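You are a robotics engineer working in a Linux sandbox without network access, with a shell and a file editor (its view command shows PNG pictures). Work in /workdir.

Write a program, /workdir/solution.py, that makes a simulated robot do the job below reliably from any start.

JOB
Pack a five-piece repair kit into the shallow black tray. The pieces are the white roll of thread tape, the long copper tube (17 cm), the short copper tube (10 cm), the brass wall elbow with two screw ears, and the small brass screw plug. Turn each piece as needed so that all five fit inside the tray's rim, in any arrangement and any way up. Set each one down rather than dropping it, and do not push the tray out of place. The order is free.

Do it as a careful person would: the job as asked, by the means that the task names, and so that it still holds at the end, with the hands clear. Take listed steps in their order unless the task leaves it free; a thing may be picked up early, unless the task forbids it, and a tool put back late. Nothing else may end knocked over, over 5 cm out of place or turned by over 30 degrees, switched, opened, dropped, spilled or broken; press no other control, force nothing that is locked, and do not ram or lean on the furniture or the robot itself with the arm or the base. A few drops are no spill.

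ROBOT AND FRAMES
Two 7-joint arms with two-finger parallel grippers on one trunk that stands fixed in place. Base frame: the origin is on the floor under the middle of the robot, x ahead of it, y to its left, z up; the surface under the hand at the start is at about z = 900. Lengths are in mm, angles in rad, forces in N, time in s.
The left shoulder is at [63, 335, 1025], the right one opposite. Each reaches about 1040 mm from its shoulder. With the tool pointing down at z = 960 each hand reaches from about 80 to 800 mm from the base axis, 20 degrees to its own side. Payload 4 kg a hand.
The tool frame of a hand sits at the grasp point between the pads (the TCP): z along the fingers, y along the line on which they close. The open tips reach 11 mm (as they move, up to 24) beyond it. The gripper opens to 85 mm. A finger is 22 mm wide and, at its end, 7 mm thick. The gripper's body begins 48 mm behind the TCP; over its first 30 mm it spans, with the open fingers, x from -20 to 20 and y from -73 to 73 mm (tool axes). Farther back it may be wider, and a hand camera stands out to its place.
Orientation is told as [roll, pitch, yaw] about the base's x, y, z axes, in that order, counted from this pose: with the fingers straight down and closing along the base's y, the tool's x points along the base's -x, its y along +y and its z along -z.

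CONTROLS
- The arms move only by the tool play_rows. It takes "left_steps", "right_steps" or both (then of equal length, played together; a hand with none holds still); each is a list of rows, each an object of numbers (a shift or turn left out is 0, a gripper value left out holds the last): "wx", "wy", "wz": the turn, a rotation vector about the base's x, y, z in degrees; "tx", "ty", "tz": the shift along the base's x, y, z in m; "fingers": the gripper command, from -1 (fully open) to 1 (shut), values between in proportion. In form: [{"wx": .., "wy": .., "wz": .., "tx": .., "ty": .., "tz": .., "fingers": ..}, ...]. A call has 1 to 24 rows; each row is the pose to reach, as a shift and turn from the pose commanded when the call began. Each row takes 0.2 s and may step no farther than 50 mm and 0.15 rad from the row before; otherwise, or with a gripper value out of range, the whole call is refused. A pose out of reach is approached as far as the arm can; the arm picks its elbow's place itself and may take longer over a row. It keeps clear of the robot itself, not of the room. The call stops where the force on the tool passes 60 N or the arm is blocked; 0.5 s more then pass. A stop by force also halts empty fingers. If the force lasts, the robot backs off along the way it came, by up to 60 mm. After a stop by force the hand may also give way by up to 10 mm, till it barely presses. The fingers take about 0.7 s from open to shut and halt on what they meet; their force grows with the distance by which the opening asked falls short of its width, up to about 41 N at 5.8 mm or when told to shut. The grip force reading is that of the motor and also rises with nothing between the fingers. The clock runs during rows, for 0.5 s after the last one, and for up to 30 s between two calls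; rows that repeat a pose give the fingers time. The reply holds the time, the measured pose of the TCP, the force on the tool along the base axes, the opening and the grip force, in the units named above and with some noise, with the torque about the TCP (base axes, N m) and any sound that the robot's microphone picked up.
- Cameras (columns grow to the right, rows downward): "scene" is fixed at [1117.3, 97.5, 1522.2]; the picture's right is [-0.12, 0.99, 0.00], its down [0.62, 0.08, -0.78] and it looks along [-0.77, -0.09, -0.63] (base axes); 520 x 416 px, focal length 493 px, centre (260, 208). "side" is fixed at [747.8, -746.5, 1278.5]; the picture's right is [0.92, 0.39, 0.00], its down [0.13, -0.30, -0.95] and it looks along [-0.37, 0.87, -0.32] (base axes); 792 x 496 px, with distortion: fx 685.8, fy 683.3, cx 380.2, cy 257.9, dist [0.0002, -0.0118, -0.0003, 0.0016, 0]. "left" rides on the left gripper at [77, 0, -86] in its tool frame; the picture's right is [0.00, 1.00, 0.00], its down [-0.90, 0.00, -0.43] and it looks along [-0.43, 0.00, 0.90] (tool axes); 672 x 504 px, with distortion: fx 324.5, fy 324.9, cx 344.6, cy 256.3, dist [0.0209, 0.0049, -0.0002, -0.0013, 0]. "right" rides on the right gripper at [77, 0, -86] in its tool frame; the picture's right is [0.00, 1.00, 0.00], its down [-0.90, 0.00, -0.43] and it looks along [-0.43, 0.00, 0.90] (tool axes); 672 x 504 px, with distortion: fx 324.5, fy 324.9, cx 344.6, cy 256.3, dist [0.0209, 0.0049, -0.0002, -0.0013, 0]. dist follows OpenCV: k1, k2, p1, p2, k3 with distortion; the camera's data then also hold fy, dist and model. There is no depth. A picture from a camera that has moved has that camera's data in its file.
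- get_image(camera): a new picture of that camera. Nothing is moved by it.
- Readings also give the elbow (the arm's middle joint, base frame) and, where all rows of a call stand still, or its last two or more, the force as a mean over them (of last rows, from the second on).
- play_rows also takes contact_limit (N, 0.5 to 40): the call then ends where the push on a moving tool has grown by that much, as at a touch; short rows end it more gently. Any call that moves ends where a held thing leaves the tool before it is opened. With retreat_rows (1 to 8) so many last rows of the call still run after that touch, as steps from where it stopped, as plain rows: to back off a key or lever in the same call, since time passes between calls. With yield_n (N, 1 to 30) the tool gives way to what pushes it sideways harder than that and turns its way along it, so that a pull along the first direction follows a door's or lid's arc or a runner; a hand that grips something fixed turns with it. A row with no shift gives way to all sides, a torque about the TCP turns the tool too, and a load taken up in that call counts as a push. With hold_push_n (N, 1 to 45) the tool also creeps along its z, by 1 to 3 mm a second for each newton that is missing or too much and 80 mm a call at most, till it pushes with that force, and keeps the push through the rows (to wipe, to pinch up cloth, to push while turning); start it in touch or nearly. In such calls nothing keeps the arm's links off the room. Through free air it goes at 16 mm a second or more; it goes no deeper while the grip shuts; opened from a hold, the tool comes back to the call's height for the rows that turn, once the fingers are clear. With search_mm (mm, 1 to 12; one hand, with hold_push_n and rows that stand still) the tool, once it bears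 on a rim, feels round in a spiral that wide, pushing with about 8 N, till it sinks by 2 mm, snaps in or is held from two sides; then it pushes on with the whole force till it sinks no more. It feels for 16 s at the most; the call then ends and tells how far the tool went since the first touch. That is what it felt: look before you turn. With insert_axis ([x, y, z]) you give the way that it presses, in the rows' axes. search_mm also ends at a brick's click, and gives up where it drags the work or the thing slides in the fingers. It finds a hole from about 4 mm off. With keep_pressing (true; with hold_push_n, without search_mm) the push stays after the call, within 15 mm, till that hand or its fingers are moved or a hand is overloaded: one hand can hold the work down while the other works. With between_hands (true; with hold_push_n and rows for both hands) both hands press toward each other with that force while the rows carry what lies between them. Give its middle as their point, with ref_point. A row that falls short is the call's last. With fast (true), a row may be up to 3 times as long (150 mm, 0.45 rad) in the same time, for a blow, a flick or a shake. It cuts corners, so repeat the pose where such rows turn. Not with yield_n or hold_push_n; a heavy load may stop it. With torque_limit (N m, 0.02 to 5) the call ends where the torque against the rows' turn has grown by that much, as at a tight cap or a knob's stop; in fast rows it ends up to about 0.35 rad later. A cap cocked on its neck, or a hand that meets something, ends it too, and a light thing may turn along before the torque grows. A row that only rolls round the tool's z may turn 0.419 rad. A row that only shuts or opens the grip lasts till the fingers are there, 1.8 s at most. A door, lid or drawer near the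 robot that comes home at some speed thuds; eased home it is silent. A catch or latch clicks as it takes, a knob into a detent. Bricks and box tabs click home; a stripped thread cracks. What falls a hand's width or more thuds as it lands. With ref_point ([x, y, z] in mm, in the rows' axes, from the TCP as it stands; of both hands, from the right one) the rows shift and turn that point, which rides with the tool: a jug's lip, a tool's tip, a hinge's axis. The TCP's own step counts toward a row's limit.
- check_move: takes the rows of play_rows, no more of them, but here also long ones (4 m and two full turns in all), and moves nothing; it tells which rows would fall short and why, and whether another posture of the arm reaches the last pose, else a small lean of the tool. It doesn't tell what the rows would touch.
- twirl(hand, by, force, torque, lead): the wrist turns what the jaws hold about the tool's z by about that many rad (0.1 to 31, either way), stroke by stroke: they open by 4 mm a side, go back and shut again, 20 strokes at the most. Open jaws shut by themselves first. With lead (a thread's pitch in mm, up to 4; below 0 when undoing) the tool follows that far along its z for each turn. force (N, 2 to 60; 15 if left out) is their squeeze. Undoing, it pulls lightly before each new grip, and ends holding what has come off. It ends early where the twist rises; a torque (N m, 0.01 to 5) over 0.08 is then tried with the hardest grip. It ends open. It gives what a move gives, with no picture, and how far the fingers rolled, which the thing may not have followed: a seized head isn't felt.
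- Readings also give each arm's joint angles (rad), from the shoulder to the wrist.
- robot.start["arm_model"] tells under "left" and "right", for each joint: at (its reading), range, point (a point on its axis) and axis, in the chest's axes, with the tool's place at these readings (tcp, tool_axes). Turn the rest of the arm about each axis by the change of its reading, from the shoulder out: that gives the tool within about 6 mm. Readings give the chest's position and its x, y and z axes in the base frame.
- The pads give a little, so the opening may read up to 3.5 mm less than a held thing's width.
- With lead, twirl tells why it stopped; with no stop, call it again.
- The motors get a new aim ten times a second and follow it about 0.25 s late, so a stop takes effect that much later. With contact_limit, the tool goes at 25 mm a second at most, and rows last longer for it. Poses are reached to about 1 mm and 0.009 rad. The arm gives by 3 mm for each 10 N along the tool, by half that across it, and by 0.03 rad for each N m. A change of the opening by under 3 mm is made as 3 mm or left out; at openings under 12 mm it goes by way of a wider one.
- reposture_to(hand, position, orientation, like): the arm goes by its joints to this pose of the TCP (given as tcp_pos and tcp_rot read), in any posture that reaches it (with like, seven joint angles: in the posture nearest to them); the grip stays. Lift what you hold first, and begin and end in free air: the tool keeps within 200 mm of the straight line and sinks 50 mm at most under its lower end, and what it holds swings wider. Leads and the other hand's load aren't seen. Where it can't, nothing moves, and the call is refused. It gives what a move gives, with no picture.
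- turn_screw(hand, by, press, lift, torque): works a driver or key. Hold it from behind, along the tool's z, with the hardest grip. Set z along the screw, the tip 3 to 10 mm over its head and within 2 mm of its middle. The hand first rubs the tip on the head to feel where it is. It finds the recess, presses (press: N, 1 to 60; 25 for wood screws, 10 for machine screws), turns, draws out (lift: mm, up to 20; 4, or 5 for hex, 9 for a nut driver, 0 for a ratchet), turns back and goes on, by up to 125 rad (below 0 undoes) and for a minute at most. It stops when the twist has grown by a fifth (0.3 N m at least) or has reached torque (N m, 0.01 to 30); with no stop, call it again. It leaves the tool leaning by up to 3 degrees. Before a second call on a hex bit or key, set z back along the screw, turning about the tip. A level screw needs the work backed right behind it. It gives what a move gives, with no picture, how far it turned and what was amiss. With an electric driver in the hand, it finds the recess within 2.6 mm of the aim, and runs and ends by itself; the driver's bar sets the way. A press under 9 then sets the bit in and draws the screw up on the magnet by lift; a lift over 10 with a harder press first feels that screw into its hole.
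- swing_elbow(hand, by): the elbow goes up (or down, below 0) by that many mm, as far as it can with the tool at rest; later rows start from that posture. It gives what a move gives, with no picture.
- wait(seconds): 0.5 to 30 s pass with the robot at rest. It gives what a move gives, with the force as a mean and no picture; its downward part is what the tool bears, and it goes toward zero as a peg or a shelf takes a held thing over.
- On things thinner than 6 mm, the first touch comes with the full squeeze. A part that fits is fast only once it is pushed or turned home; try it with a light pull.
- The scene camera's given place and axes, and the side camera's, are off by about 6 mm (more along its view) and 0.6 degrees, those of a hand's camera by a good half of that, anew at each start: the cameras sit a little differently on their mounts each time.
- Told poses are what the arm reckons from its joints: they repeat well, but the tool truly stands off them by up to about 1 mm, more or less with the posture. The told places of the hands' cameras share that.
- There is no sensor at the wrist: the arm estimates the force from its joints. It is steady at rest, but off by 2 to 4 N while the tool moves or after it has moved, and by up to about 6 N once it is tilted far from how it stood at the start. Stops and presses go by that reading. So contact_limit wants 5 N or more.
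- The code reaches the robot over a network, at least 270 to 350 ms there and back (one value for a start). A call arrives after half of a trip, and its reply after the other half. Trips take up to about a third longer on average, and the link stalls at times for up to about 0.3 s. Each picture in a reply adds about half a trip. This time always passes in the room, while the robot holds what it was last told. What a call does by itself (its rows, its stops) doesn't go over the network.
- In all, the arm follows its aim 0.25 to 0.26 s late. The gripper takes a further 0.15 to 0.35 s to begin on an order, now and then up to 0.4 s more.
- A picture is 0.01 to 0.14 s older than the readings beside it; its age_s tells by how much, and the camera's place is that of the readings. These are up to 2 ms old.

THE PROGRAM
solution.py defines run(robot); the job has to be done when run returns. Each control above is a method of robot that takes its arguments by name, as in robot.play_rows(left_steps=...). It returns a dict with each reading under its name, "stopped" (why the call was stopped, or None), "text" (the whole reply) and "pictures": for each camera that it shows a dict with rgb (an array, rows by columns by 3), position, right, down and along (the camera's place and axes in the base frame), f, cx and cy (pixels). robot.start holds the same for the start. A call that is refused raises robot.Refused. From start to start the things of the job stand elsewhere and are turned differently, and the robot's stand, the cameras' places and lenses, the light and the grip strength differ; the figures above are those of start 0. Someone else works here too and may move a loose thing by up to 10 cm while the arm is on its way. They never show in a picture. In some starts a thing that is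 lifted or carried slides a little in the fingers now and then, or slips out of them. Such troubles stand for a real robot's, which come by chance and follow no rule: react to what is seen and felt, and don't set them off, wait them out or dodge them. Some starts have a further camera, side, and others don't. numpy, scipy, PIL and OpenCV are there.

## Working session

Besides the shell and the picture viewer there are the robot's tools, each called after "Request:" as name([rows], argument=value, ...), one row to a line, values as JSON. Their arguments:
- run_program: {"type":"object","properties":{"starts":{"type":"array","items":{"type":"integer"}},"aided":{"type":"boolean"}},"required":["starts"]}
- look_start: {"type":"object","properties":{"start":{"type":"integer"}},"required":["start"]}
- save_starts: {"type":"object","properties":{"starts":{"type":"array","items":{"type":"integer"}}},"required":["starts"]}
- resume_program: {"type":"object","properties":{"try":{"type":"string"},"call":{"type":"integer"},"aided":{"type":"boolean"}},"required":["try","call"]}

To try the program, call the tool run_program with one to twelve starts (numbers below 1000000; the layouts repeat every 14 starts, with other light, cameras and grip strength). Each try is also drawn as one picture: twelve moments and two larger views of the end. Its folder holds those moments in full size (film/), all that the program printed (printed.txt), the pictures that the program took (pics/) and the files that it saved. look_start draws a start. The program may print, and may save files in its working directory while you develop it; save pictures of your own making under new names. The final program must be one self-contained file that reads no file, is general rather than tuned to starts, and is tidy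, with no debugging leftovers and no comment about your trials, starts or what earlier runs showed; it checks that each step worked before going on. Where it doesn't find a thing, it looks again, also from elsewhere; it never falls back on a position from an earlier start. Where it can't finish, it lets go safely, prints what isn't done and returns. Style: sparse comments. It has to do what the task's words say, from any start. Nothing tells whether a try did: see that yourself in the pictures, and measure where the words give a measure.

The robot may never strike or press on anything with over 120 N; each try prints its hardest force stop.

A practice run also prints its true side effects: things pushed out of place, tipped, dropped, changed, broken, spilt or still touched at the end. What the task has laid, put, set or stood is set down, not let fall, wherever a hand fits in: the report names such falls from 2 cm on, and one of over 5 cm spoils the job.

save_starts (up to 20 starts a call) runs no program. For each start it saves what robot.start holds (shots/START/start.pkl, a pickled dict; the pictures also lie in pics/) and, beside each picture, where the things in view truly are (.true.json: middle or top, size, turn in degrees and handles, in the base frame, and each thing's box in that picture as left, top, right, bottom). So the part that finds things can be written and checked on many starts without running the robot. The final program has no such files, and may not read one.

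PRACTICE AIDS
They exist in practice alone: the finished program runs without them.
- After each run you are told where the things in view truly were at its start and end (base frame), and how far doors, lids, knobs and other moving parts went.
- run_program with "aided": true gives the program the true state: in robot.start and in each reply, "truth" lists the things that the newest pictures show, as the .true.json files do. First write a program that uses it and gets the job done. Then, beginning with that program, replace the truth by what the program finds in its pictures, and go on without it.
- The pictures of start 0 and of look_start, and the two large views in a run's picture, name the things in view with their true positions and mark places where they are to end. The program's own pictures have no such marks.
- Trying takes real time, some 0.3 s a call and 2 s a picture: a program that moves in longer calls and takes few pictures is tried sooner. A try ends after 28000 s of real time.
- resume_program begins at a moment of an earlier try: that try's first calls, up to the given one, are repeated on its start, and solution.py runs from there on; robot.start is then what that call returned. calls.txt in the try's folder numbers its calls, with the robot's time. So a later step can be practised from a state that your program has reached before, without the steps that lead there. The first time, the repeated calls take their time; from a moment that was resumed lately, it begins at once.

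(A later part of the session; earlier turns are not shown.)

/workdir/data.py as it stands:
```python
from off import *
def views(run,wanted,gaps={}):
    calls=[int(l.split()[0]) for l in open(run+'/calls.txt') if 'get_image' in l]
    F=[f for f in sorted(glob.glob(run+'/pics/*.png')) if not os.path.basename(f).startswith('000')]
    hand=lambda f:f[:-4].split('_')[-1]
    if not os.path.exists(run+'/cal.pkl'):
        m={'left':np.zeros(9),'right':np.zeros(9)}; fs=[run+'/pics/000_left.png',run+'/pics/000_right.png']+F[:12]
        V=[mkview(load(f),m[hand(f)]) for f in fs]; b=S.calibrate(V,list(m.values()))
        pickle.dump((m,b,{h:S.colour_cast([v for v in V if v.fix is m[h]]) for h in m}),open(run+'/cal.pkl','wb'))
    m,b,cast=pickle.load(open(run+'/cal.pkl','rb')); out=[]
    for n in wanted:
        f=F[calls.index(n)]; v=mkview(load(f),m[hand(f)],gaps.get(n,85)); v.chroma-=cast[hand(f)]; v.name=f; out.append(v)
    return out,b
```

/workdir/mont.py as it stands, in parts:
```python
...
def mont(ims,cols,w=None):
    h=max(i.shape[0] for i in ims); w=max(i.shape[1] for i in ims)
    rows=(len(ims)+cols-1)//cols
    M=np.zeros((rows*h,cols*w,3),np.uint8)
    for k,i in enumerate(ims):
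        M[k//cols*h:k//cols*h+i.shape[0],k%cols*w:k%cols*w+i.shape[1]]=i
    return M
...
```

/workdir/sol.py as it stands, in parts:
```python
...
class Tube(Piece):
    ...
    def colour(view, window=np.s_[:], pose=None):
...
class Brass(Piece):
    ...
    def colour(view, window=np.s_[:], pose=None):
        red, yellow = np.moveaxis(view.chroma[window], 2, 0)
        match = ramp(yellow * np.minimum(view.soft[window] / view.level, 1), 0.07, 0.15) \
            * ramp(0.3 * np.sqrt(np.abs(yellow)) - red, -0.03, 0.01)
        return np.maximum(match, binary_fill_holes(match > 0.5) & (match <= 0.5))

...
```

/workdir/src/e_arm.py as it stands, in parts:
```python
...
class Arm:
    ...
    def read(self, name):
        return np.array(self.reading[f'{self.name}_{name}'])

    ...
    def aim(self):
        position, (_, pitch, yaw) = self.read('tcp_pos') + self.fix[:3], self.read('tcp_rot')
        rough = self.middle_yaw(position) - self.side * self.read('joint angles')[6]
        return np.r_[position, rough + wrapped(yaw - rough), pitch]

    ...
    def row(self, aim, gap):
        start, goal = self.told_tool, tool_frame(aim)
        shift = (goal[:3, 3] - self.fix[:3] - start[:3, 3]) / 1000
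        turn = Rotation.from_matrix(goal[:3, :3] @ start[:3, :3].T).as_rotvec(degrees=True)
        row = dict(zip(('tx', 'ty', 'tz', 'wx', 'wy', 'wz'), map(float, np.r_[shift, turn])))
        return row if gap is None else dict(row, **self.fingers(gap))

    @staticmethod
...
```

Request:
run_program(starts=[2,3,5,7,8,9,10,12,13], aided=true)

```text
start 2: the program ran to its end; ended at 345 s after 210 calls; force stops 0; side effects: none; picture: runs/013_start2/film.png
truly, at the start (base frame, mm): roll of thread tape middle [566.0, 67.0, 907.0], turned 118.0 degrees; tube tray top [437.0, 7.0, 904.0], turned 99.0 degrees; long copper tube middle [413.0, 255.0, 908.0], turned -88.0 degrees; short copper tube middle [414.0, 396.0, 908.0], turned 31.0 degrees; hex brass wall elbow middle [498.0, 192.0, 916.0], turned 156.0 degrees; brass test plug middle [587.0, -181.0, 913.0], turned -141.0 degrees; tube tray middle [437.0, 7.0, 911.0], turned 99.0 degrees; sanding block middle [430.0, -330.0, 915.0], turned -85.0 degrees; scale power key middle [685.0, 170.0, 947.0], slid to -0.0 (shut 0.0, open 2.0); tare key middle [685.0, 125.0, 947.0], slid to -0.0 (shut 0.0, open 2.0); new copper end cap middle [650.0, -81.0, 911.0], turned 110.0 degrees; sample key middle [685.0, 78.0, 947.0], slid to -0.0 (shut 0.0, open 2.0); new copper end cap middle [658.0, -59.0, 911.0], turned 60.0 degrees; hand cup brush middle [545.0, -343.0, 912.0], turned 82.0 degrees; tin of end caps middle [670.0, -75.0, 925.0], turned -90.0 degrees; new copper end cap middle [670.0, -96.0, 911.0], turned -90.0 degrees
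truly, at the end (base frame, mm): roll of thread tape middle [457.0, 57.0, 911.0], turned 5.0 degrees; tube tray top [437.0, 7.0, 904.0], turned 99.0 degrees; long copper tube middle [429.0, 2.0, 912.0], turned -80.0 degrees; short copper tube middle [402.0, 44.0, 912.0], turned -80.0 degrees; hex brass wall elbow middle [479.0, -47.0, 920.0], turned 100.0 degrees; brass test plug middle [407.0, -60.0, 917.0], turned -130.0 degrees; vice jaw middle [354.0, -670.0, 970.0], slid to 0.0 (shut 0.0, open 80.0); vice screw bar middle [280.0, -670.0, 946.0], turned to 0.0 degrees (shut 0.0, open 200.0); sanding block middle [430.0, -330.0, 915.0], turned -85.0 degrees; batch card middle [560.0, -470.0, 900.0], turned 0.0 degrees; hand cup brush middle [545.0, -343.0, 912.0], turned 82.0 degrees; copper coupling middle [639.0, 547.0, 909.0], turned -113.0 degrees; copper coupling middle [651.0, 512.0, 909.0], turned -67.0 degrees; copper coupling middle [657.0, 541.0, 909.0], turned -111.0 degrees; copper coupling middle [660.0, 570.0, 909.0], turned -109.0 degrees; copper slip coupling middle [668.0, 597.0, 909.0], turned -110.0 degrees
truly, parts that move: scale power key slides from 0 (shut) to 2 (open) mm: -0 at the start, -0 to -0 on the way, -0 at the end; tare key slides from 0 (shut) to 2 (open) mm: -0 at the start, -0 to -0 on the way, -0 at the end; sample key slides from 0 (shut) to 2 (open) mm: -0 at the start, -0 to -0 on the way, -0 at the end; brusher spindle brush turns from 0 (shut) to 360 (open) degrees: 0 at the start, 0 to 0 on the way, 0 at the end; brusher switch turns from -11 (shut) to 11 (open) degrees: -11 at the start, -11 to -11 on the way, -11 at the end; vice jaw slides from 0 (shut) to 80 (open) mm: 0 at the start, 0 to 0 on the way, 0 at the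 end; vice screw bar turns from 0 (shut) to 200 (open) degrees: 0 at the start, 0 to 0 on the way, 0 at the end
tape: the left arm does not reach there
elbow: the left arm does not reach there
All five pieces are in the tray.
real 627 cpu 35 {'check_move': 67, 'play_rows': 410, 'get_image': 104}

start 3: the program ran to its end; ended at 323 s after 188 calls; force stops 0; side effects: none; picture: runs/013_start3/film.png
truly, at the start (base frame, mm): roll of thread tape middle [514.0, 65.0, 907.0], turned 15.0 degrees; tube tray top [439.0, -129.0, 904.0], turned -69.0 degrees; long copper tube middle [437.0, 85.0, 908.0], turned 83.0 degrees; short copper tube middle [534.0, 369.0, 908.0], turned -170.0 degrees; hex brass wall elbow middle [539.0, 186.0, 916.0], turned -83.0 degrees; brass test plug middle [660.0, -445.0, 913.0], turned -128.0 degrees; tube tray middle [439.0, -129.0, 911.0], turned -69.0 degrees; sanding block middle [430.0, -380.0, 915.0], turned -85.0 degrees; scale power key middle [685.0, 120.0, 947.0], slid to -0.0 (shut 0.0, open 2.0); tare key middle [685.0, 75.0, 947.0], slid to -0.0 (shut 0.0, open 2.0); hand cup brush middle [545.0, -393.0, 912.0], turned 82.0 degrees; new copper end cap middle [651.0, -131.0, 911.0], turned 110.0 degrees; sample key middle [685.0, 28.0, 947.0], slid to -0.0 (shut 0.0, open 2.0); new copper end cap middle [670.0, -146.0, 911.0], turned -90.0 degrees; tin of end caps middle [670.0, -125.0, 925.0], turned -90.0 degrees; new copper end cap middle [670.0, -125.0, 911.0], turned 160.0 degrees
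truly, at the end (base frame, mm): roll of thread tape middle [452.0, -73.0, 911.0], turned -69.0 degrees; tube tray top [439.0, -129.0, 904.0], turned -69.0 degrees; long copper tube middle [429.0, -133.0, 912.0], turned -69.0 degrees; short copper tube middle [397.0, -102.0, 912.0], turned 111.0 degrees; hex brass wall elbow middle [488.0, -173.0, 920.0], turned 126.0 degrees; brass test plug middle [424.0, -202.0, 917.0], turned -108.0 degrees; vice jaw middle [355.0, -720.0, 970.0], slid to 0.0 (shut 0.0, open 80.0); vice screw bar middle [280.0, -720.0, 946.0], turned to 0.0 degrees (shut 0.0, open 200.0); sanding block middle [430.0, -380.0, 915.0], turned -85.0 degrees; batch card middle [560.0, -520.0, 900.0], turned 0.0 degrees; hand cup brush middle [545.0, -393.0, 912.0], turned 82.0 degrees; copper coupling middle [651.0, 462.0, 909.0], turned -67.0 degrees; rubber stamp middle [680.0, -590.0, 939.0], turned -90.0 degrees; copper coupling middle [674.0, 453.0, 909.0], turned -90.0 degrees; copper coupling middle [673.0, 430.0, 909.0], turned 178.0 degrees; copper coupling middle [675.0, 406.0, 909.0], turned -90.0 degrees
truly, parts that move: scale power key slides from 0 (shut) to 2 (open) mm: -0 at the start, -0 to -0 on the way, -0 at the end; tare key slides from 0 (shut) to 2 (open) mm: -0 at the start, -0 to -0 on the way, -0 at the end; sample key slides from 0 (shut) to 2 (open) mm: -0 at the start, -0 to -0 on the way, -0 at the end; brusher spindle brush turns from 0 (shut) to 360 (open) degrees: 0 at the start, 0 to 0 on the way, 0 at the end; brusher switch turns from -11 (shut) to 11 (open) degrees: -11 at the start, -11 to -11 on the way, -11 at the end; vice jaw slides from 0 (shut) to 80 (open) mm: 0 at the start, 0 to 0 on the way, 0 at the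 end; vice screw bar turns from 0 (shut) to 200 (open) degrees: 0 at the start, 0 to 0 on the way, 0 at the end
All five pieces are in the tray.
real 551 cpu 28 {'check_move': 50, 'play_rows': 372, 'get_image': 87}

start 5: the program ran to its end; ended at 467 s after 281 calls; force stops 0; side effects: none; picture: runs/013_start5/film.png
truly, at the start (base frame, mm): roll of thread tape middle [550.0, 53.0, 907.0], turned 84.0 degrees; tube tray top [441.0, -142.0, 904.0], turned 63.0 degrees; long copper tube middle [490.0, 116.0, 908.0], turned -172.0 degrees; short copper tube middle [384.0, 365.0, 908.0], turned 29.0 degrees; hex brass wall elbow middle [537.0, 188.0, 916.0], turned 157.0 degrees; brass test plug middle [721.0, -398.0, 913.0], turned -170.0 degrees; tube tray middle [441.0, -142.0, 911.0], turned 63.0 degrees; sanding block middle [430.0, -380.0, 915.0], turned -85.0 degrees; scale power key middle [685.0, 120.0, 947.0], slid to -0.0 (shut 0.0, open 2.0); tare key middle [685.0, 75.0, 947.0], slid to -0.0 (shut 0.0, open 2.0); sample key middle [685.0, 28.0, 947.0], slid to -0.0 (shut 0.0, open 2.0); new copper end cap middle [650.0, -131.0, 911.0], turned 110.0 degrees; new copper end cap middle [658.0, -109.0, 911.0], turned 60.0 degrees; tin of end caps middle [670.0, -125.0, 925.0], turned -90.0 degrees; new copper end cap middle [670.0, -146.0, 911.0], turned -90.0 degrees; new copper end cap middle [670.0, -125.0, 911.0], turned 160.0 degrees
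truly, at the end (base frame, mm): roll of thread tape middle [487.0, -115.0, 911.0], turned 92.0 degrees; tube tray top [441.0, -142.0, 904.0], turned 63.0 degrees; long copper tube middle [432.0, -141.0, 912.0], turned -117.0 degrees; short copper tube middle [434.0, -93.0, 912.0], turned 63.0 degrees; hex brass wall elbow middle [441.0, -210.0, 920.0], turned 63.0 degrees; brass test plug middle [378.0, -179.0, 917.0], turned -65.0 degrees; vice jaw middle [354.0, -720.0, 970.0], slid to 0.0 (shut 0.0, open 80.0); vice screw bar middle [280.0, -720.0, 946.0], turned to 0.0 degrees (shut 0.0, open 200.0); sanding block middle [430.0, -380.0, 915.0], turned -85.0 degrees; batch card middle [560.0, -520.0, 900.0], turned 0.0 degrees; hand cup brush middle [545.0, -393.0, 912.0], turned 82.0 degrees; copper coupling middle [639.0, 497.0, 909.0], turned -113.0 degrees; copper coupling middle [660.0, 520.0, 909.0], turned -109.0 degrees; copper coupling middle [657.0, 491.0, 909.0], turned -111.0 degrees; copper coupling middle [651.0, 462.0, 909.0], turned -67.0 degrees; rubber stamp middle [680.0, -590.0, 939.0], turned -90.0 degrees
truly, parts that move: scale power key slides from 0 (shut) to 2 (open) mm: -0 at the start, -0 to -0 on the way, -0 at the end; tare key slides from 0 (shut) to 2 (open) mm: -0 at the start, -0 to -0 on the way, -0 at the end; sample key slides from 0 (shut) to 2 (open) mm: -0 at the start, -0 to -0 on the way, -0 at the end; brusher spindle brush turns from 0 (shut) to 360 (open) degrees: 0 at the start, 0 to 0 on the way, 0 at the end; brusher switch turns from -11 (shut) to 11 (open) degrees: -11 at the start, -11 to -11 on the way, -11 at the end; vice jaw slides from 0 (shut) to 80 (open) mm: 0 at the start, 0 to 0 on the way, 0 at the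 end; vice screw bar turns from 0 (shut) to 200 (open) degrees: 0 at the start, 0 to 0 on the way, 0 at the end
tape: the fingers closed to 54 mm
tape: it is no longer where it was seen
plug: it does not come down
short tube: the left arm does not reach there
All five pieces are in the tray.
real 792 cpu 39 {'check_move': 73, 'play_rows': 551, 'get_image': 120}

start 7: the program ran to its end; ended at 354 s after 215 calls; force stops 0; side effects: none; picture: runs/013_start7/film.png
truly, at the start (base frame, mm): roll of thread tape middle [395.0, 228.0, 907.0], turned -61.0 degrees; tube tray top [480.0, -110.0, 904.0], turned -90.0 degrees; long copper tube middle [397.0, 82.0, 908.0], turned 137.0 degrees; short copper tube middle [574.0, 385.0, 908.0], turned -145.0 degrees; hex brass wall elbow middle [572.0, 222.0, 916.0], turned 101.0 degrees; brass test plug middle [692.0, -414.0, 913.0], turned 99.0 degrees; tube tray middle [480.0, -110.0, 911.0], turned -90.0 degrees; sanding block middle [430.0, -330.0, 915.0], turned -85.0 degrees; hand cup brush middle [545.0, -343.0, 912.0], turned 82.0 degrees; new copper end cap middle [670.0, -96.0, 911.0], turned -90.0 degrees; tin of end caps middle [670.0, -75.0, 925.0], turned -90.0 degrees; scale power key middle [685.0, 170.0, 947.0], slid to -0.0 (shut 0.0, open 2.0); tare key middle [685.0, 125.0, 947.0], slid to -0.0 (shut 0.0, open 2.0); new copper end cap middle [682.0, -59.0, 911.0], turned 10.0 degrees; sample key middle [685.0, 78.0, 947.0], slid to -0.0 (shut 0.0, open 2.0); new copper end cap middle [689.0, -81.0, 911.0], turned -40.0 degrees
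truly, at the end (base frame, mm): roll of thread tape middle [510.0, -64.0, 911.0], turned -85.0 degrees; tube tray top [480.0, -110.0, 904.0], turned -90.0 degrees; long copper tube middle [472.0, -118.0, 912.0], turned 90.0 degrees; short copper tube middle [452.0, -69.0, 912.0], turned -90.0 degrees; hex brass wall elbow middle [511.0, -170.0, 920.0], turned 90.0 degrees; brass test plug middle [440.0, -173.0, 917.0], turned 130.0 degrees; vice jaw middle [354.0, -670.0, 970.0], slid to 0.0 (shut 0.0, open 80.0); vice screw bar middle [280.0, -670.0, 946.0], turned to 0.0 degrees (shut 0.0, open 200.0); sanding block middle [430.0, -330.0, 915.0], turned -85.0 degrees; batch card middle [560.0, -470.0, 900.0], turned 0.0 degrees; hand cup brush middle [545.0, -343.0, 912.0], turned 82.0 degrees; copper coupling middle [639.0, 547.0, 909.0], turned -113.0 degrees; copper coupling middle [651.0, 512.0, 909.0], turned -67.0 degrees; copper coupling middle [657.0, 541.0, 909.0], turned -111.0 degrees; copper coupling middle [660.0, 570.0, 909.0], turned -109.0 degrees; rubber stamp middle [680.0, -540.0, 939.0], turned -90.0 degrees
truly, parts that move: scale power key slides from 0 (shut) to 2 (open) mm: -0 at the start, -0 to -0 on the way, -0 at the end; tare key slides from 0 (shut) to 2 (open) mm: -0 at the start, -0 to -0 on the way, -0 at the end; sample key slides from 0 (shut) to 2 (open) mm: -0 at the start, -0 to -0 on the way, -0 at the end; brusher spindle brush turns from 0 (shut) to 360 (open) degrees: 0 at the start, 0 to 0 on the way, 0 at the end; brusher switch turns from -11 (shut) to 11 (open) degrees: -11 at the start, -11 to -11 on the way, -11 at the end; vice jaw slides from 0 (shut) to 80 (open) mm: 0 at the start, 0 to 0 on the way, 0 at the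 end; vice screw bar turns from 0 (shut) to 200 (open) degrees: 0 at the start, 0 to 0 on the way, 0 at the end
elbow: the left arm stopped: stopped in row 1 (left hand): the held thing left the tool; the commanded pose is now the measured one
short tube: the left arm does not reach there
All five pieces are in the tray.
real 568 cpu 34 {'check_move': 56, 'play_rows': 373, 'get_image': 95}

start 8: the program ran to its end; ended at 374 s after 213 calls; force stops 0; side effects: none; picture: runs/013_start8/film.png
truly, at the start (base frame, mm): roll of thread tape middle [515.0, 87.0, 907.0], turned 52.0 degrees; tube tray top [442.0, -132.0, 904.0], turned 56.0 degrees; long copper tube middle [383.0, 129.0, 908.0], turned 66.0 degrees; short copper tube middle [519.0, 370.0, 908.0], turned 21.0 degrees; hex brass wall elbow middle [482.0, 193.0, 916.0], turned -140.0 degrees; brass test plug middle [491.0, -294.0, 913.0], turned 86.0 degrees; tube tray middle [442.0, -132.0, 911.0], turned 56.0 degrees; sanding block middle [430.0, -380.0, 915.0], turned -85.0 degrees; scale power key middle [685.0, 120.0, 947.0], slid to -0.0 (shut 0.0, open 2.0); tare key middle [685.0, 75.0, 947.0], slid to -0.0 (shut 0.0, open 2.0); new copper end cap middle [650.0, -131.0, 911.0], turned 110.0 degrees; sample key middle [685.0, 28.0, 947.0], slid to -0.0 (shut 0.0, open 2.0); new copper end cap middle [658.0, -109.0, 911.0], turned 60.0 degrees; tin of end caps middle [670.0, -125.0, 925.0], turned -90.0 degrees; new copper end cap middle [670.0, -125.0, 911.0], turned 160.0 degrees; hand cup brush middle [545.0, -393.0, 912.0], turned 82.0 degrees
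truly, at the end (base frame, mm): roll of thread tape middle [490.0, -110.0, 911.0], turned 98.0 degrees; tube tray top [442.0, -132.0, 904.0], turned 56.0 degrees; long copper tube middle [434.0, -129.0, 912.0], turned 56.0 degrees; short copper tube middle [441.0, -82.0, 912.0], turned -124.0 degrees; hex brass wall elbow middle [434.0, -200.0, 920.0], turned -124.0 degrees; brass test plug middle [374.0, -162.0, 917.0], turned -158.0 degrees; vice jaw middle [354.0, -720.0, 970.0], slid to 0.0 (shut 0.0, open 80.0); vice screw bar middle [280.0, -720.0, 946.0], turned to 0.0 degrees (shut 0.0, open 200.0); sanding block middle [430.0, -380.0, 915.0], turned -85.0 degrees; batch card middle [560.0, -520.0, 900.0], turned 0.0 degrees; hand cup brush middle [545.0, -393.0, 912.0], turned 82.0 degrees; copper coupling middle [639.0, 497.0, 909.0], turned -113.0 degrees; copper coupling middle [660.0, 520.0, 909.0], turned -109.0 degrees; copper coupling middle [657.0, 491.0, 909.0], turned -111.0 degrees; copper coupling middle [651.0, 462.0, 909.0], turned -67.0 degrees; rubber stamp middle [680.0, -590.0, 939.0], turned -90.0 degrees
truly, parts that move: scale power key slides from 0 (shut) to 2 (open) mm: -0 at the start, -0 to -0 on the way, -0 at the end; tare key slides from 0 (shut) to 2 (open) mm: -0 at the start, -0 to -0 on the way, -0 at the end; sample key slides from 0 (shut) to 2 (open) mm: -0 at the start, -0 to -0 on the way, -0 at the end; brusher spindle brush turns from 0 (shut) to 360 (open) degrees: 0 at the start, 0 to 0 on the way, 0 at the end; brusher switch turns from -11 (shut) to 11 (open) degrees: -11 at the start, -11 to -11 on the way, -11 at the end; vice jaw slides from 0 (shut) to 80 (open) mm: 0 at the start, 0 to 0 on the way, 0 at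 the end; vice screw bar turns from 0 (shut) to 200 (open) degrees: 0 at the start, 0 to 0 on the way, 0 at the end
elbow: the left arm stopped: stopped in row 1 (left hand): the held thing left the tool; the commanded pose is now the measured one
long tube: the left arm does not reach there
All five pieces are in the tray.
real 599 cpu 34 {'check_move': 61, 'play_rows': 403, 'get_image': 103}

start 9: the program ran to its end; ended at 463 s after 260 calls; force stops 0; side effects: none; picture: runs/013_start9/film.png
truly, at the start (base frame, mm): roll of thread tape middle [520.0, 28.0, 907.0], turned 13.0 degrees; tube tray top [486.0, -135.0, 904.0], turned -10.0 degrees; long copper tube middle [382.0, 144.0, 908.0], turned -87.0 degrees; short copper tube middle [506.0, 469.0, 908.0], turned -57.0 degrees; hex brass wall elbow middle [498.0, 215.0, 916.0], turned 98.0 degrees; brass test plug middle [575.0, -288.0, 913.0], turned 178.0 degrees; tube tray middle [486.0, -135.0, 911.0], turned -10.0 degrees; sanding block middle [430.0, -380.0, 915.0], turned -85.0 degrees; scale power key middle [685.0, 120.0, 947.0], slid to -0.0 (shut 0.0, open 2.0); tare key middle [685.0, 75.0, 947.0], slid to -0.0 (shut 0.0, open 2.0); sample key middle [685.0, 28.0, 947.0], slid to -0.0 (shut 0.0, open 2.0); new copper end cap middle [650.0, -131.0, 911.0], turned 110.0 degrees; new copper end cap middle [658.0, -109.0, 911.0], turned 60.0 degrees; hand cup brush middle [545.0, -393.0, 912.0], turned 82.0 degrees; tin of end caps middle [670.0, -125.0, 925.0], turned -90.0 degrees; new copper end cap middle [670.0, -146.0, 911.0], turned -90.0 degrees
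truly, at the end (base frame, mm): roll of thread tape middle [436.0, -155.0, 911.0], turned -100.0 degrees; tube tray top [486.0, -135.0, 904.0], turned -10.0 degrees; long copper tube middle [490.0, -127.0, 912.0], turned 170.0 degrees; short copper tube middle [450.0, -100.0, 912.0], turned -10.0 degrees; hex brass wall elbow middle [537.0, -176.0, 920.0], turned -174.0 degrees; brass test plug middle [555.0, -106.0, 917.0], turned 38.0 degrees; vice jaw middle [354.0, -720.0, 970.0], slid to 0.0 (shut 0.0, open 80.0); vice screw bar middle [280.0, -720.0, 946.0], turned to 0.0 degrees (shut 0.0, open 200.0); sanding block middle [430.0, -380.0, 915.0], turned -85.0 degrees; hand cup brush middle [545.0, -393.0, 912.0], turned 82.0 degrees; copper coupling middle [639.0, 497.0, 909.0], turned -113.0 degrees; copper coupling middle [660.0, 520.0, 909.0], turned -109.0 degrees; copper coupling middle [657.0, 491.0, 909.0], turned -111.0 degrees; copper coupling middle [651.0, 462.0, 909.0], turned -67.0 degrees; copper slip coupling middle [668.0, 547.0, 909.0], turned -110.0 degrees; copper coupling middle [675.0, 484.0, 909.0], turned -112.0 degrees
truly, parts that move: scale power key slides from 0 (shut) to 2 (open) mm: -0 at the start, -0 to -0 on the way, -0 at the end; tare key slides from 0 (shut) to 2 (open) mm: -0 at the start, -0 to -0 on the way, -0 at the end; sample key slides from 0 (shut) to 2 (open) mm: -0 at the start, -0 to -0 on the way, -0 at the end; brusher spindle brush turns from 0 (shut) to 360 (open) degrees: 0 at the start, 0 to 0 on the way, 0 at the end; brusher switch turns from -11 (shut) to 11 (open) degrees: -11 at the start, -11 to -11 on the way, -11 at the end; vice jaw slides from 0 (shut) to 80 (open) mm: 0 at the start, 0 to 0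 on the way, 0 at the end; vice screw bar turns from 0 (shut) to 200 (open) degrees: 0 at the start, 0 to 0 on the way, 0 at the end
tape: it is no longer where it was seen
long tube: there is no room to set it down
All five pieces are in the tray.
real 712 cpu 43 {'check_move': 66, 'play_rows': 483, 'get_image': 108}

start 10: the program ran to its end; ended at 305 s after 183 calls; force stops 0; side effects: none; picture: runs/013_start10/film.png
truly, at the start (base frame, mm): roll of thread tape middle [539.0, 21.0, 907.0], turned 56.0 degrees; tube tray top [486.0, -178.0, 904.0], turned -2.0 degrees; long copper tube middle [530.0, -68.0, 908.0], turned 14.0 degrees; short copper tube middle [536.0, 370.0, 908.0], turned 114.0 degrees; hex brass wall elbow middle [591.0, 119.0, 916.0], turned -164.0 degrees; brass test plug middle [658.0, -279.0, 913.0], turned 121.0 degrees; tube tray middle [486.0, -178.0, 911.0], turned -2.0 degrees; sanding block middle [480.0, -430.0, 915.0], turned -85.0 degrees; hand cup brush middle [595.0, -443.0, 912.0], turned 82.0 degrees; scale power key middle [735.0, 70.0, 947.0], slid to -0.0 (shut 0.0, open 2.0); tare key middle [735.0, 25.0, 947.0], slid to -0.0 (shut 0.0, open 2.0); sample key middle [735.0, -22.0, 947.0], slid to -0.0 (shut 0.0, open 2.0); new copper end cap middle [701.0, -181.0, 911.0], turned 110.0 degrees; new copper end cap middle [708.0, -158.0, 911.0], turned 60.0 degrees; new copper end cap middle [720.0, -196.0, 911.0], turned -90.0 degrees; tin of end caps middle [720.0, -175.0, 925.0], turned -90.0 degrees
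truly, at the end (base frame, mm): roll of thread tape middle [440.0, -204.0, 911.0], turned 82.0 degrees; tube tray top [486.0, -178.0, 904.0], turned -2.0 degrees; long copper tube middle [488.0, -171.0, 912.0], turned -2.0 degrees; short copper tube middle [446.0, -149.0, 912.0], turned 177.0 degrees; hex brass wall elbow middle [546.0, -212.0, 920.0], turned 177.0 degrees; brass test plug middle [550.0, -139.0, 917.0], turned -142.0 degrees; vice jaw middle [405.0, -770.0, 970.0], slid to 0.0 (shut 0.0, open 80.0); vice screw bar middle [330.0, -770.0, 946.0], turned to 0.0 degrees (shut 0.0, open 200.0); sanding block middle [480.0, -430.0, 915.0], turned -85.0 degrees; hand cup brush middle [595.0, -443.0, 912.0], turned 82.0 degrees; copper coupling middle [689.0, 447.0, 909.0], turned -113.0 degrees
truly, parts that move: scale power key slides from 0 (shut) to 2 (open) mm: -0 at the start, -0 to -0 on the way, -0 at the end; tare key slides from 0 (shut) to 2 (open) mm: -0 at the start, -0 to -0 on the way, -0 at the end; sample key slides from 0 (shut) to 2 (open) mm: -0 at the start, -0 to -0 on the way, -0 at the end; brusher spindle brush turns from 0 (shut) to 360 (open) degrees: 0 at the start, 0 to 0 on the way, 0 at the end; vice jaw slides from 0 (shut) to 80 (open) mm: 0 at the start, 0 to 0 on the way, 0 at the end; vice screw bar turns from 0 (shut) to 200 (open) degrees: 0 at the start, 0 to 0 on the way, 0 at the end
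short tube: the left arm does not reach there
All five pieces are in the tray.
real 495 cpu 30 {'check_move': 58, 'play_rows': 307, 'get_image': 90, 'reposture_to': 2}

start 12: the program ran to its end; ended at 316 s after 176 calls; force stops 0; side effects: none; picture: runs/013_start12/film.png
truly, at the start (base frame, mm): roll of thread tape middle [571.0, 40.0, 907.0], turned -170.0 degrees; tube tray top [511.0, -116.0, 904.0], turned -14.0 degrees; long copper tube middle [465.0, 101.0, 908.0], turned -75.0 degrees; short copper tube middle [421.0, 246.0, 908.0], turned -7.0 degrees; hex brass wall elbow middle [556.0, 199.0, 916.0], turned 22.0 degrees; brass test plug middle [681.0, -256.0, 913.0], turned 36.0 degrees; tube tray middle [511.0, -116.0, 911.0], turned -14.0 degrees; sanding block middle [430.0, -380.0, 915.0], turned -85.0 degrees; scale power key middle [685.0, 120.0, 947.0], slid to -0.0 (shut 0.0, open 2.0); new copper end cap middle [650.0, -131.0, 911.0], turned 110.0 degrees; tare key middle [685.0, 75.0, 947.0], slid to -0.0 (shut 0.0, open 2.0); new copper end cap middle [658.0, -109.0, 911.0], turned 60.0 degrees; sample key middle [685.0, 28.0, 947.0], slid to -0.0 (shut 0.0, open 2.0); tin of end caps middle [670.0, -125.0, 925.0], turned -90.0 degrees; hand cup brush middle [545.0, -393.0, 912.0], turned 82.0 degrees; new copper end cap middle [670.0, -146.0, 911.0], turned -90.0 degrees
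truly, at the end (base frame, mm): roll of thread tape middle [460.0, -133.0, 911.0], turned 64.0 degrees; tube tray top [511.0, -116.0, 904.0], turned -14.0 degrees; long copper tube middle [512.0, -110.0, 912.0], turned -14.0 degrees; short copper tube middle [478.0, -79.0, 912.0], turned -14.0 degrees; hex brass wall elbow middle [562.0, -160.0, 920.0], turned 15.0 degrees; brass test plug middle [580.0, -94.0, 917.0], turned -67.0 degrees; vice jaw middle [354.0, -720.0, 970.0], slid to 0.0 (shut 0.0, open 80.0); vice screw bar middle [280.0, -720.0, 946.0], turned to 0.0 degrees (shut 0.0, open 200.0); sanding block middle [430.0, -380.0, 915.0], turned -85.0 degrees; batch card middle [560.0, -520.0, 900.0], turned 0.0 degrees; hand cup brush middle [545.0, -393.0, 912.0], turned 82.0 degrees; copper coupling middle [639.0, 497.0, 909.0], turned -113.0 degrees; copper coupling middle [660.0, 520.0, 909.0], turned -109.0 degrees; copper coupling middle [657.0, 491.0, 909.0], turned -111.0 degrees; copper coupling middle [651.0, 462.0, 909.0], turned -67.0 degrees; copper slip coupling middle [668.0, 547.0, 909.0], turned -110.0 degrees
truly, parts that move: scale power key slides from 0 (shut) to 2 (open) mm: -0 at the start, -0 to -0 on the way, -0 at the end; tare key slides from 0 (shut) to 2 (open) mm: -0 at the start, -0 to -0 on the way, -0 at the end; sample key slides from 0 (shut) to 2 (open) mm: -0 at the start, -0 to -0 on the way, -0 at the end; brusher spindle brush turns from 0 (shut) to 360 (open) degrees: 0 at the start, 0 to 0 on the way, 0 at the end; brusher switch turns from -11 (shut) to 11 (open) degrees: -11 at the start, -11 to -11 on the way, -11 at the end; vice jaw slides from 0 (shut) to 80 (open) mm: 0 at the start, 0 to 0 on the way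, 0 at the end; vice screw bar turns from 0 (shut) to 200 (open) degrees: 0 at the start, 0 to 0 on the way, 0 at the end
All five pieces are in the tray.
real 501 cpu 31 {'check_move': 49, 'play_rows': 331, 'get_image': 83}

start 13: the program ran to its end; ended at 338 s after 198 calls; force stops 0; side effects: none; picture: runs/013_start13/film.png
truly, at the start (base frame, mm): roll of thread tape middle [358.0, 222.0, 907.0], turned 12.0 degrees; tube tray top [385.0, -127.0, 904.0], turned -46.0 degrees; long copper tube middle [350.0, 86.0, 908.0], turned 52.0 degrees; short copper tube middle [477.0, 510.0, 908.0], turned -47.0 degrees; hex brass wall elbow middle [464.0, 196.0, 916.0], turned 30.0 degrees; brass test plug middle [615.0, -384.0, 913.0], turned 50.0 degrees; tube tray middle [385.0, -127.0, 911.0], turned -46.0 degrees; sanding block middle [380.0, -330.0, 915.0], turned -85.0 degrees; tare key middle [635.0, 125.0, 947.0], slid to -0.0 (shut 0.0, open 2.0); sample key middle [635.0, 78.0, 947.0], slid to -0.0 (shut 0.0, open 2.0); scale power key middle [635.0, 170.0, 947.0], slid to -0.0 (shut 0.0, open 2.0); hand cup brush middle [495.0, -343.0, 912.0], turned 82.0 degrees; new copper end cap middle [608.0, -59.0, 911.0], turned 60.0 degrees; new copper end cap middle [600.0, -81.0, 911.0], turned 110.0 degrees; tin of end caps middle [620.0, -75.0, 925.0], turned -90.0 degrees; new copper end cap middle [620.0, -75.0, 911.0], turned 160.0 degrees
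truly, at the end (base frame, mm): roll of thread tape middle [335.0, -114.0, 911.0], turned 12.0 degrees; tube tray top [385.0, -127.0, 904.0], turned -46.0 degrees; long copper tube middle [393.0, -122.0, 912.0], turned -45.0 degrees; short copper tube middle [377.0, -78.0, 912.0], turned -46.0 degrees; hex brass wall elbow middle [403.0, -192.0, 920.0], turned -46.0 degrees; brass test plug middle [459.0, -143.0, 917.0], turned 87.0 degrees; vice jaw middle [304.0, -670.0, 970.0], slid to 0.0 (shut 0.0, open 80.0); vice screw bar middle [230.0, -670.0, 946.0], turned to 0.0 degrees (shut 0.0, open 200.0); batch card middle [510.0, -470.0, 900.0], turned 0.0 degrees; sanding block middle [380.0, -330.0, 915.0], turned -85.0 degrees; hand cup brush middle [495.0, -343.0, 912.0], turned 82.0 degrees; copper coupling middle [589.0, 547.0, 909.0], turned -113.0 degrees; copper coupling middle [601.0, 512.0, 909.0], turned -67.0 degrees; copper coupling middle [607.0, 541.0, 909.0], turned -111.0 degrees; copper coupling middle [610.0, 570.0, 909.0], turned -109.0 degrees; rubber stamp middle [630.0, -540.0, 939.0], turned -90.0 degrees
truly, parts that move: tare key slides from 0 (shut) to 2 (open) mm: -0 at the start, -0 to -0 on the way, -0 at the end; sample key slides from 0 (shut) to 2 (open) mm: -0 at the start, -0 to -0 on the way, -0 at the end; scale power key slides from 0 (shut) to 2 (open) mm: -0 at the start, -0 to -0 on the way, -0 at the end; brusher spindle brush turns from 0 (shut) to 360 (open) degrees: 0 at the start, 0 to 0 on the way, 0 at the end; brusher switch turns from -11 (shut) to 11 (open) degrees: -11 at the start, -11 to -11 on the way, -11 at the end; vice jaw slides from 0 (shut) to 80 (open) mm: 0 at the start, 0 to 0 on the way, 0 at the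 end; vice screw bar turns from 0 (shut) to 200 (open) degrees: 0 at the start, 0 to 0 on the way, 0 at the end
tape: the left arm does not reach there
the left arm does not reach there
All five pieces are in the tray.
real 531 cpu 30 {'check_move': 59, 'play_rows': 338, 'get_image': 88, 'reposture_to': 5}
```

```bash
cd /workdir; ls runs/013_start2; grep -H -B1 -A0 "CHECK\|REPOSTURE" runs/013_*/log.txt | grep "CHECK\|REPOST" | sed 's/runs.013_//; s/.log.txt//; s/hand would fall short//' | cut -c1-260
```

```text
calls.txt
film
film.png
log.txt
pics
printed.txt
solution.py
start10:[123 t209] CHECK left : row 23, 24 (row 23: joint 6, 7 at its end (1 is at the shoulder); short by 4.0 mm and 0.401 rad; another posture of the arm reaches the last pose)
start10:[126 t218] REPOSTURE [-0.6833400641143103, 0.3, 0.0, 1.4, 0.0, 1.6, 0.6919327177041033] [-0.768, 0.119, -0.093, 1.367, 0.012, 1.655, 0.686]
start10:[127 t218] CHECK left : row 23, 24 (row 23: joint 6, 7 at its end (1 is at the shoulder); short by 2.0 mm and 0.384 rad; another posture of the arm reaches the last pose)
start13:[38 t62] CHECK left : row 23, 24 (row 23: joint 6, 7 at its end (1 is at the shoulder); short by 5.0 mm and 1.187 rad; another posture of the arm reaches the last pose)
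start13:[41 t73] REPOSTURE [-0.6806711796511102, 0.3, 0.0, 1.4, 0.0, 1.6, 0.6822638332409032] [-0.735, 0.122, -0.049, 1.367, 0.003, 1.656, 0.689]
start13:[48 t84] CHECK left : row 24 (row 24: joint 6, 7 at its end (1 is at the shoulder); short by 2.0 mm and 0.977 rad; another posture of the arm reaches the last pose)
start13:[49 t84] CHECK left : row 24 (row 24: joint 6, 7 at its end (1 is at the shoulder); short by 2.0 mm and 0.785 rad; another posture of the arm reaches the last pose)
start2:[46 t78] CHECK left : row 18, 19, 20, 21, 22, 23 (row 18: joint 6, 7 at its end (1 is at the shoulder); short by 1.0 mm and 1.03 rad; another posture of the arm reaches the last pose)
start2:[96 t164] CHECK left : row 19, 20, 21, 22, 23, 24 (row 19: joint 7 at its end (1 is at the shoulder); short by 4.0 mm and 1.134 rad; another posture of the arm reaches the last pose)
start5:[214 t352] CHECK left : row 24 (row 24: joint 6, 7 at its end (1 is at the shoulder); short by 1.0 mm and 0.524 rad; another posture of the arm reaches the last pose)
start7:[149 t238] CHECK left : row 24 (row 24: joint 6, 7 at its end (1 is at the shoulder); short by 2.0 mm and 1.658 rad; another posture of the arm reaches the last pose)
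start8:[175 t305] CHECK left : row 23, 24 (row 23: joint 6, 7 at its end (1 is at the shoulder); short by 4.0 mm and 1.414 rad; another posture of the arm reaches the last pose)
```

```bash
cd /workdir && python3 - <<'E'
s=open('src/e_arm.py').read()
s=s.replace("""as_rotvec(degrees=True)
""","""as_rotvec(degrees=True)
        if turn[2] * (aim[3] - self.aim[3]) < -90:
            turn *= 1 - 360 / np.linalg.norm(turn)
""")
open('src/e_arm.py','w').write(s)
E
show(){ awk -v a=$2 -v b=$3 '{n=substr($1,2)+0; if(n>=a&&n<=b)print}' runs/$1/log.txt | sed 's/ j \[.*//' | cut -c1-210; echo; }; show 013_start5 30 215
```

```text
[31 t37] seen tray c1.50; long tube q0.94 [490. 116. 909.]; short tube q0.94 [385. 365. 909.]; tape q0.91 [550.  53. 908.]; elbow q0.91 [536. 186. 915.]; plug q0.76 [ 721. -397.  912.]
[31 t37] == tape try 1
[38 t61] seen tray c1.09; long tube q0.95 [490. 115. 909.]; tape q0.92 [550.  52. 908.]; elbow q0.94 [536. 184. 915.]
[38 t61] plan left [550.3  52.1 924.1] y1.83 p0.00 w49.9 open62 off0 m20.6 -> slot_goal [ 486.  -115.5  928.1] y2.66 p0.00  err[ 0.3 -0.9  1. ] tilt0
[41 t68] confirm q0.92 vis1.00  err[ 0.1 -0.9  1. ] tilt0
[42 t71] felt left -0.5 [549.9  51.9 923.6] y1.83 p-0.00 None [ 0.6 -1.6 -1.3]
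[43 t71] confirm q0.77 vis1.00  err[ 0.8 -0.4  1. ] tilt0
[45 t75] PRINT tape: the fingers closed to 54 mm
[45 t75] == tape try 2
[51 t81] seen tray c0.08; long tube q0.95 [491. 116. 909.]; tape q0.92 [550.  53. 908.]
[51 t81] plan right [550.2  53.  924.2] y-3.14 p0.00 w49.9 open62 off0 m20.8 -> slot_goal [ 487.  -115.5  928.2] y-0.48 p0.00  err[0.2 0.  1. ] tilt0
[57 t94] PRINT tape: it is no longer where it was seen
[57 t94] == tape try 3
[62 t101] seen tray c0.03; long tube q0.95 [491. 115. 909.]; tape q0.92 [502.  38. 908.]; elbow q0.94 [537. 185. 915.]
[67 t108] seen tray c0.80; long tube q0.95 [490. 116. 909.]; tape q0.92 [501.  38. 908.]; elbow q0.93 [536. 184. 915.]
[67 t108] plan left [501.2  38.5 924.1] y2.54 p0.00 w50.0 open62 off0 m20.8 -> slot_goal [ 486.  -115.5  928.1] y2.66 p0.00  err[ 0.2 -0.5  1. ] tilt0
[73 t122] confirm q0.92 vis1.00  err[ 0.9 -1.2  1. ] tilt0
[74 t126] felt left 0.1 [500.9  38.1 924.2] y2.54 p0.01 None [-0.4  0.1  0.8]
[75 t126] confirm q0.61 vis1.00  err[ 0.8 -1.4  1. ] tilt0
[76 t128] took gap 53.6 held [ 0.8  0.2 16.6]
[80 t133]   hand fit q0.60->0.69 [ 0.2 -0.  -2.6] rot-0.01
[80 t133] in hand q0.61 vis1.00 [ 1.   0.2 14. ] gap 53.6  err[ 1.6 -0.6  1.9] tilt0
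[80 t133] tray c1.08 vis0.63 [-0.1 -0.7]  err[-0.  -1.   0.5] tilt0
[81 t136] felt left 10.6 [ 486.5 -115.3  928.6] y2.67 p0.01 touch [ 0.6 -0.9 -0.4]
[92 t155] seen tray c1.84; tape q0.93 uv[ 45.2 -27.9]
[92 t155] == elbow try 1
[100 t168] seen tray c0.00; long tube q0.95 [491. 115. 909.]; elbow q0.95 [536. 184. 915.]
[100 t168] plan left [536.4 184.4 931.4] y4.31 p0.00 w27.7 open40 off0 m22.3 -> slot_goal [ 439.1 -209.1  935.4] y2.66 p0.00  err[ 0.4 -1.2  0.2] tilt0
[103 t172] confirm q0.95 vis1.00  err[ 1.3 -0.4  0.2] tilt0
[104 t176] felt left 0.1 [537.2 184.9 931.5] y4.32 p-0.00 None [ 0.4 -0.9 -1. ]
[105 t176] confirm q0.96 vis0.89  err[ 1.4 -0.2  0.2] tilt0
[106 t178] took gap 27.5 held [ 0.6  0.  17.5]
[111 t187]   hand fit q0.94->0.96 [-0.8 -0.  -0.3] rot-0.00
[111 t187] in hand q0.96 vis0.89 [ 0.6  0.  17.5] gap 27.5  err[ 2.2 -0.9  0.4] tilt1
[111 t187] tray c0.97 vis0.58 [ 0.6 -0.4]  err[ 0.6 -0.9  0.5] tilt0
[112 t191] felt left 8.0 [ 439.3 -209.4  936. ] y2.66 p-0.01 touch [-0.4 -1.2 -0.9]
[123 t210] seen tray c1.84; tape q0.93 uv[ 45.1 -27.9]; elbow q0.94 uv[-60.2 -28.6]
[123 t210] == plug try 1
[128 t216] seen tray c0.00; plug q0.88 [ 721. -399.  912.]
[128 t216] plan right [ 718.8 -397.8  928.8] y-3.57 p0.15 w18.9 open31 off0 m21.0 -> slot_goal [ 378.8 -179.8  932.8] y-0.48 p0.15  err[-0.2 -0.7  0.5] tilt0
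[131 t220] confirm q0.89 vis1.00  err[-0.1 -0.4  0.5] tilt0
[132 t226] felt left -0.4 [ 718.4 -396.8  928.3] y-3.57 p0.15 None [-1.3 -0.8  0.2]
[133 t226] confirm q0.92 vis1.00  err[-0.3 -0.3  0.5] tilt0
[134 t228] took gap 19.3 held [ 0.2 -0.  17.4]
[139 t238]   hand fit q0.76->0.98 [  5.8  -0.  -13. ] rot0.46
[139 t238] in hand q0.92 vis1.00 [ 6.1 -0.   4.5] gap 19.3  err[-2.2  2.1 13.6] tilt0
[139 t238] tray c0.76 vis0.47 [0.  0.5]  err[0.1 0.3 0.5] tilt0
[142 t240]   hand fit q0.90->0.98 [-2.5  0.   3.5] rot-0.23
[142 t240] in hand q0.92 vis1.00 [ 3.6 -0.   8. ] gap 19.3  err[-4.6  2.4  7.7] tilt23
[142 t240] tray c0.62 vis0.51 [ 0.9 -0.3]  err[ 1.  -0.   0.5] tilt0
[144 t246] felt left 18.8 [ 379.7 -179.4  935. ] y-0.47 p-0.09 touch [-0.6 -0.5 -0.7]
[148 t248]   hand fit q0.97->0.99 [ 0.4 -0.   1.6] rot-0.12
[148 t248] in hand q0.92 vis1.00 [ 3.6 -0.   8. ] gap 19.3  err[-2.6  2.4  9.6] tilt13
[148 t248] tray c0.71 vis0.48 [ 0.1 -0. ]  err[ 1.1 -0.   0.5] tilt0
[150 t253] felt left 18.7 [ 380.3 -180.8  934.9] y-0.48 p-0.08 touch [-1.2  0.1  0.2]
[154 t256]   hand fit q0.97->0.98 [0.1 0.  0.6] rot0.02
[154 t256] in hand q0.92 vis1.00 [ 3.6 -0.   8. ] gap 19.3  err[-2.6  2.   9.8] tilt13
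[154 t256] tray c0.73 vis0.48 [-0.2 -0.3]  err[ 0.9 -0.4  0.5] tilt0
[156 t260] felt left 18.6 [ 381.2 -179.7  934.8] y-0.47 p-0.08 touch [-0.1 -0.6 -0.4]
[156 t260] PRINT plug: it does not come down
[161 t270]   hand fit q0.80->0.98 [0.1 0.  3.5] rot-0.28
[161 t270] in hand q0.92 vis1.00 [ 3.6 -0.  11.5] gap 19.3  err[ 4.4 -0.3  6. ] tilt13
[161 t270] tray c0.79 vis0.18 [-0.1 -0. ]  err[ 0.8 -0.4  0.5] tilt0
[164 t274]   hand fit q0.93->0.95 [-0.1 -0.   1.1] rot0.01
[164 t274] in hand q0.92 vis1.00 [ 3.6 -0.  11.5] gap 19.3  err[ 1.9 -1.4  7.4] tilt4
[164 t274] tray c0.30 vis0.19 [-0.4  0.5]  err[0.5 0.1 0.5] tilt0
[166 t280] felt left 14.8 [ 558.  -168.5  929.2] y-3.93 p0.21 touch [-1.6 -1.5  1. ]
[168 t283] == plug try 2
[174 t288] seen tray c0.54; tape q0.76 uv[ 45.  -27.4]; plug q0.90 [ 561. -172.  912.]
[174 t288] plan right [ 560.6 -172.5  927.4] y-2.76 p0.00 w18.9 open31 off0 m22.5 -> slot_goal [ 377.9 -179.   931.4] y-0.48 p0.00  err[ 0.6 -0.5  0.5] tilt0
[177 t292] confirm q0.92 vis1.00  err[ 0.9 -0.2  0.5] tilt0
[178 t296] felt left -0.9 [ 561.1 -171.7  926.5] y-2.68 p-0.00 None [-2.  -0.7  0.2]
[179 t296] confirm q0.93 vis1.00  err[ 0.8 -0.2  0.5] tilt0
[180 t298] took gap 19.3 held [-0.5 -0.  15.2]
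[185 t306]   hand fit q0.97->0.98 [-1.1 -0.   1.8] rot0.09
[185 t306] in hand q0.93 vis1.00 [-0.5 -0.  15.2] gap 19.3  err[0.2 0.5 0.4] tilt0
[185 t306] tray c0.76 vis0.49 [0.2 0.5]  err[1.2 0.1 0.5] tilt0
[186 t310] felt left 8.3 [ 377.9 -178.2  931.4] y-0.48 p-0.00 touch [-0.5  0.1  0.4]
[194 t318] seen tray c1.90; tape q0.93 uv[ 45.2 -27.7]; elbow q0.94 uv[-60.  -28.7]; plug q0.83 uv[-62.3  39.2]
[194 t318] == short tube try 1
[202 t332] seen tray c0.00; short tube q0.96 [384. 365. 909.]
[202 t332] plan left [384.1 364.8 927.5] y3.65 p0.00 w15.9 open28 off0 m19.3 -> slot_goal [434.4 -93.2 931.5] y1.09 p0.00  err[ 0.1 -0.1  0.5] tilt0
[205 t337] confirm q0.95 vis1.00  err[ 1.  -0.6  0.5] tilt0
[206 t341] felt left 0.2 [385.1 364.7 927.7] y3.65 p0.00 None [-0.2  0.  -1.1]
[207 t341] confirm q0.77 vis1.00  err[ 0.7 -0.4  0.5] tilt0
[208 t342] took gap 15.7 held [-0.5 -0.4 19.5]
[213 t352]   hand fit q0.84->0.87 [-5.1  0.   3. ] rot0.00
[213 t352] in hand q0.77 vis1.00 [-0.5 -0.4 19.5] gap 15.7  err[ 0.5 -0.4  0.3] tilt0
[213 t352] tray c2.07 vis0.49 [-0.4  0.4]  err[0.3 0.2 0.5] tilt0
[214 t352] CHECK left hand would fall short: row 24 (row 24: joint 6, 7 at its end (1 is at the shoulder); short by 1.0 mm and 0.524 rad; another posture of the arm reaches the last pose)
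[214 t352] PRINT short tube: the left arm does not reach there
```

```bash
cd /workdir && cat > v5.py <<'E'
from data import *
import sys
# args: run:call:gap:kind
ims=[]; K={'b':S.Brass,'c':S.Tube}
for a in sys.argv[1:]:
    run,n,gap,kind=a.split(':'); (v,),b=views('runs/'+run,[int(n)],{int(n):float(gap)})
    w=np.s_[170:450,200:490]; sc=1.3
    m=K[kind].colour(v,w)*(0.5+0.5*v.clear[w])
    for im in (v.rgb[w][:,:,::-1],cv2.cvtColor((m*255).astype(np.uint8),cv2.COLOR_GRAY2BGR)):
        ims.append(cv2.resize(im,None,fx=sc,fy=sc,interpolation=cv2.INTER_CUBIC))
cv2.imwrite('pics/m1.png',mont(ims[::2]+ims[1::2],len(ims)//2))
E
python3 v5.py 013_start5:133:31:b 013_start5:139:19.3:b 013_start5:142:19.3:b 013_start5:185:19.3:b
```

```text
(no output)
```

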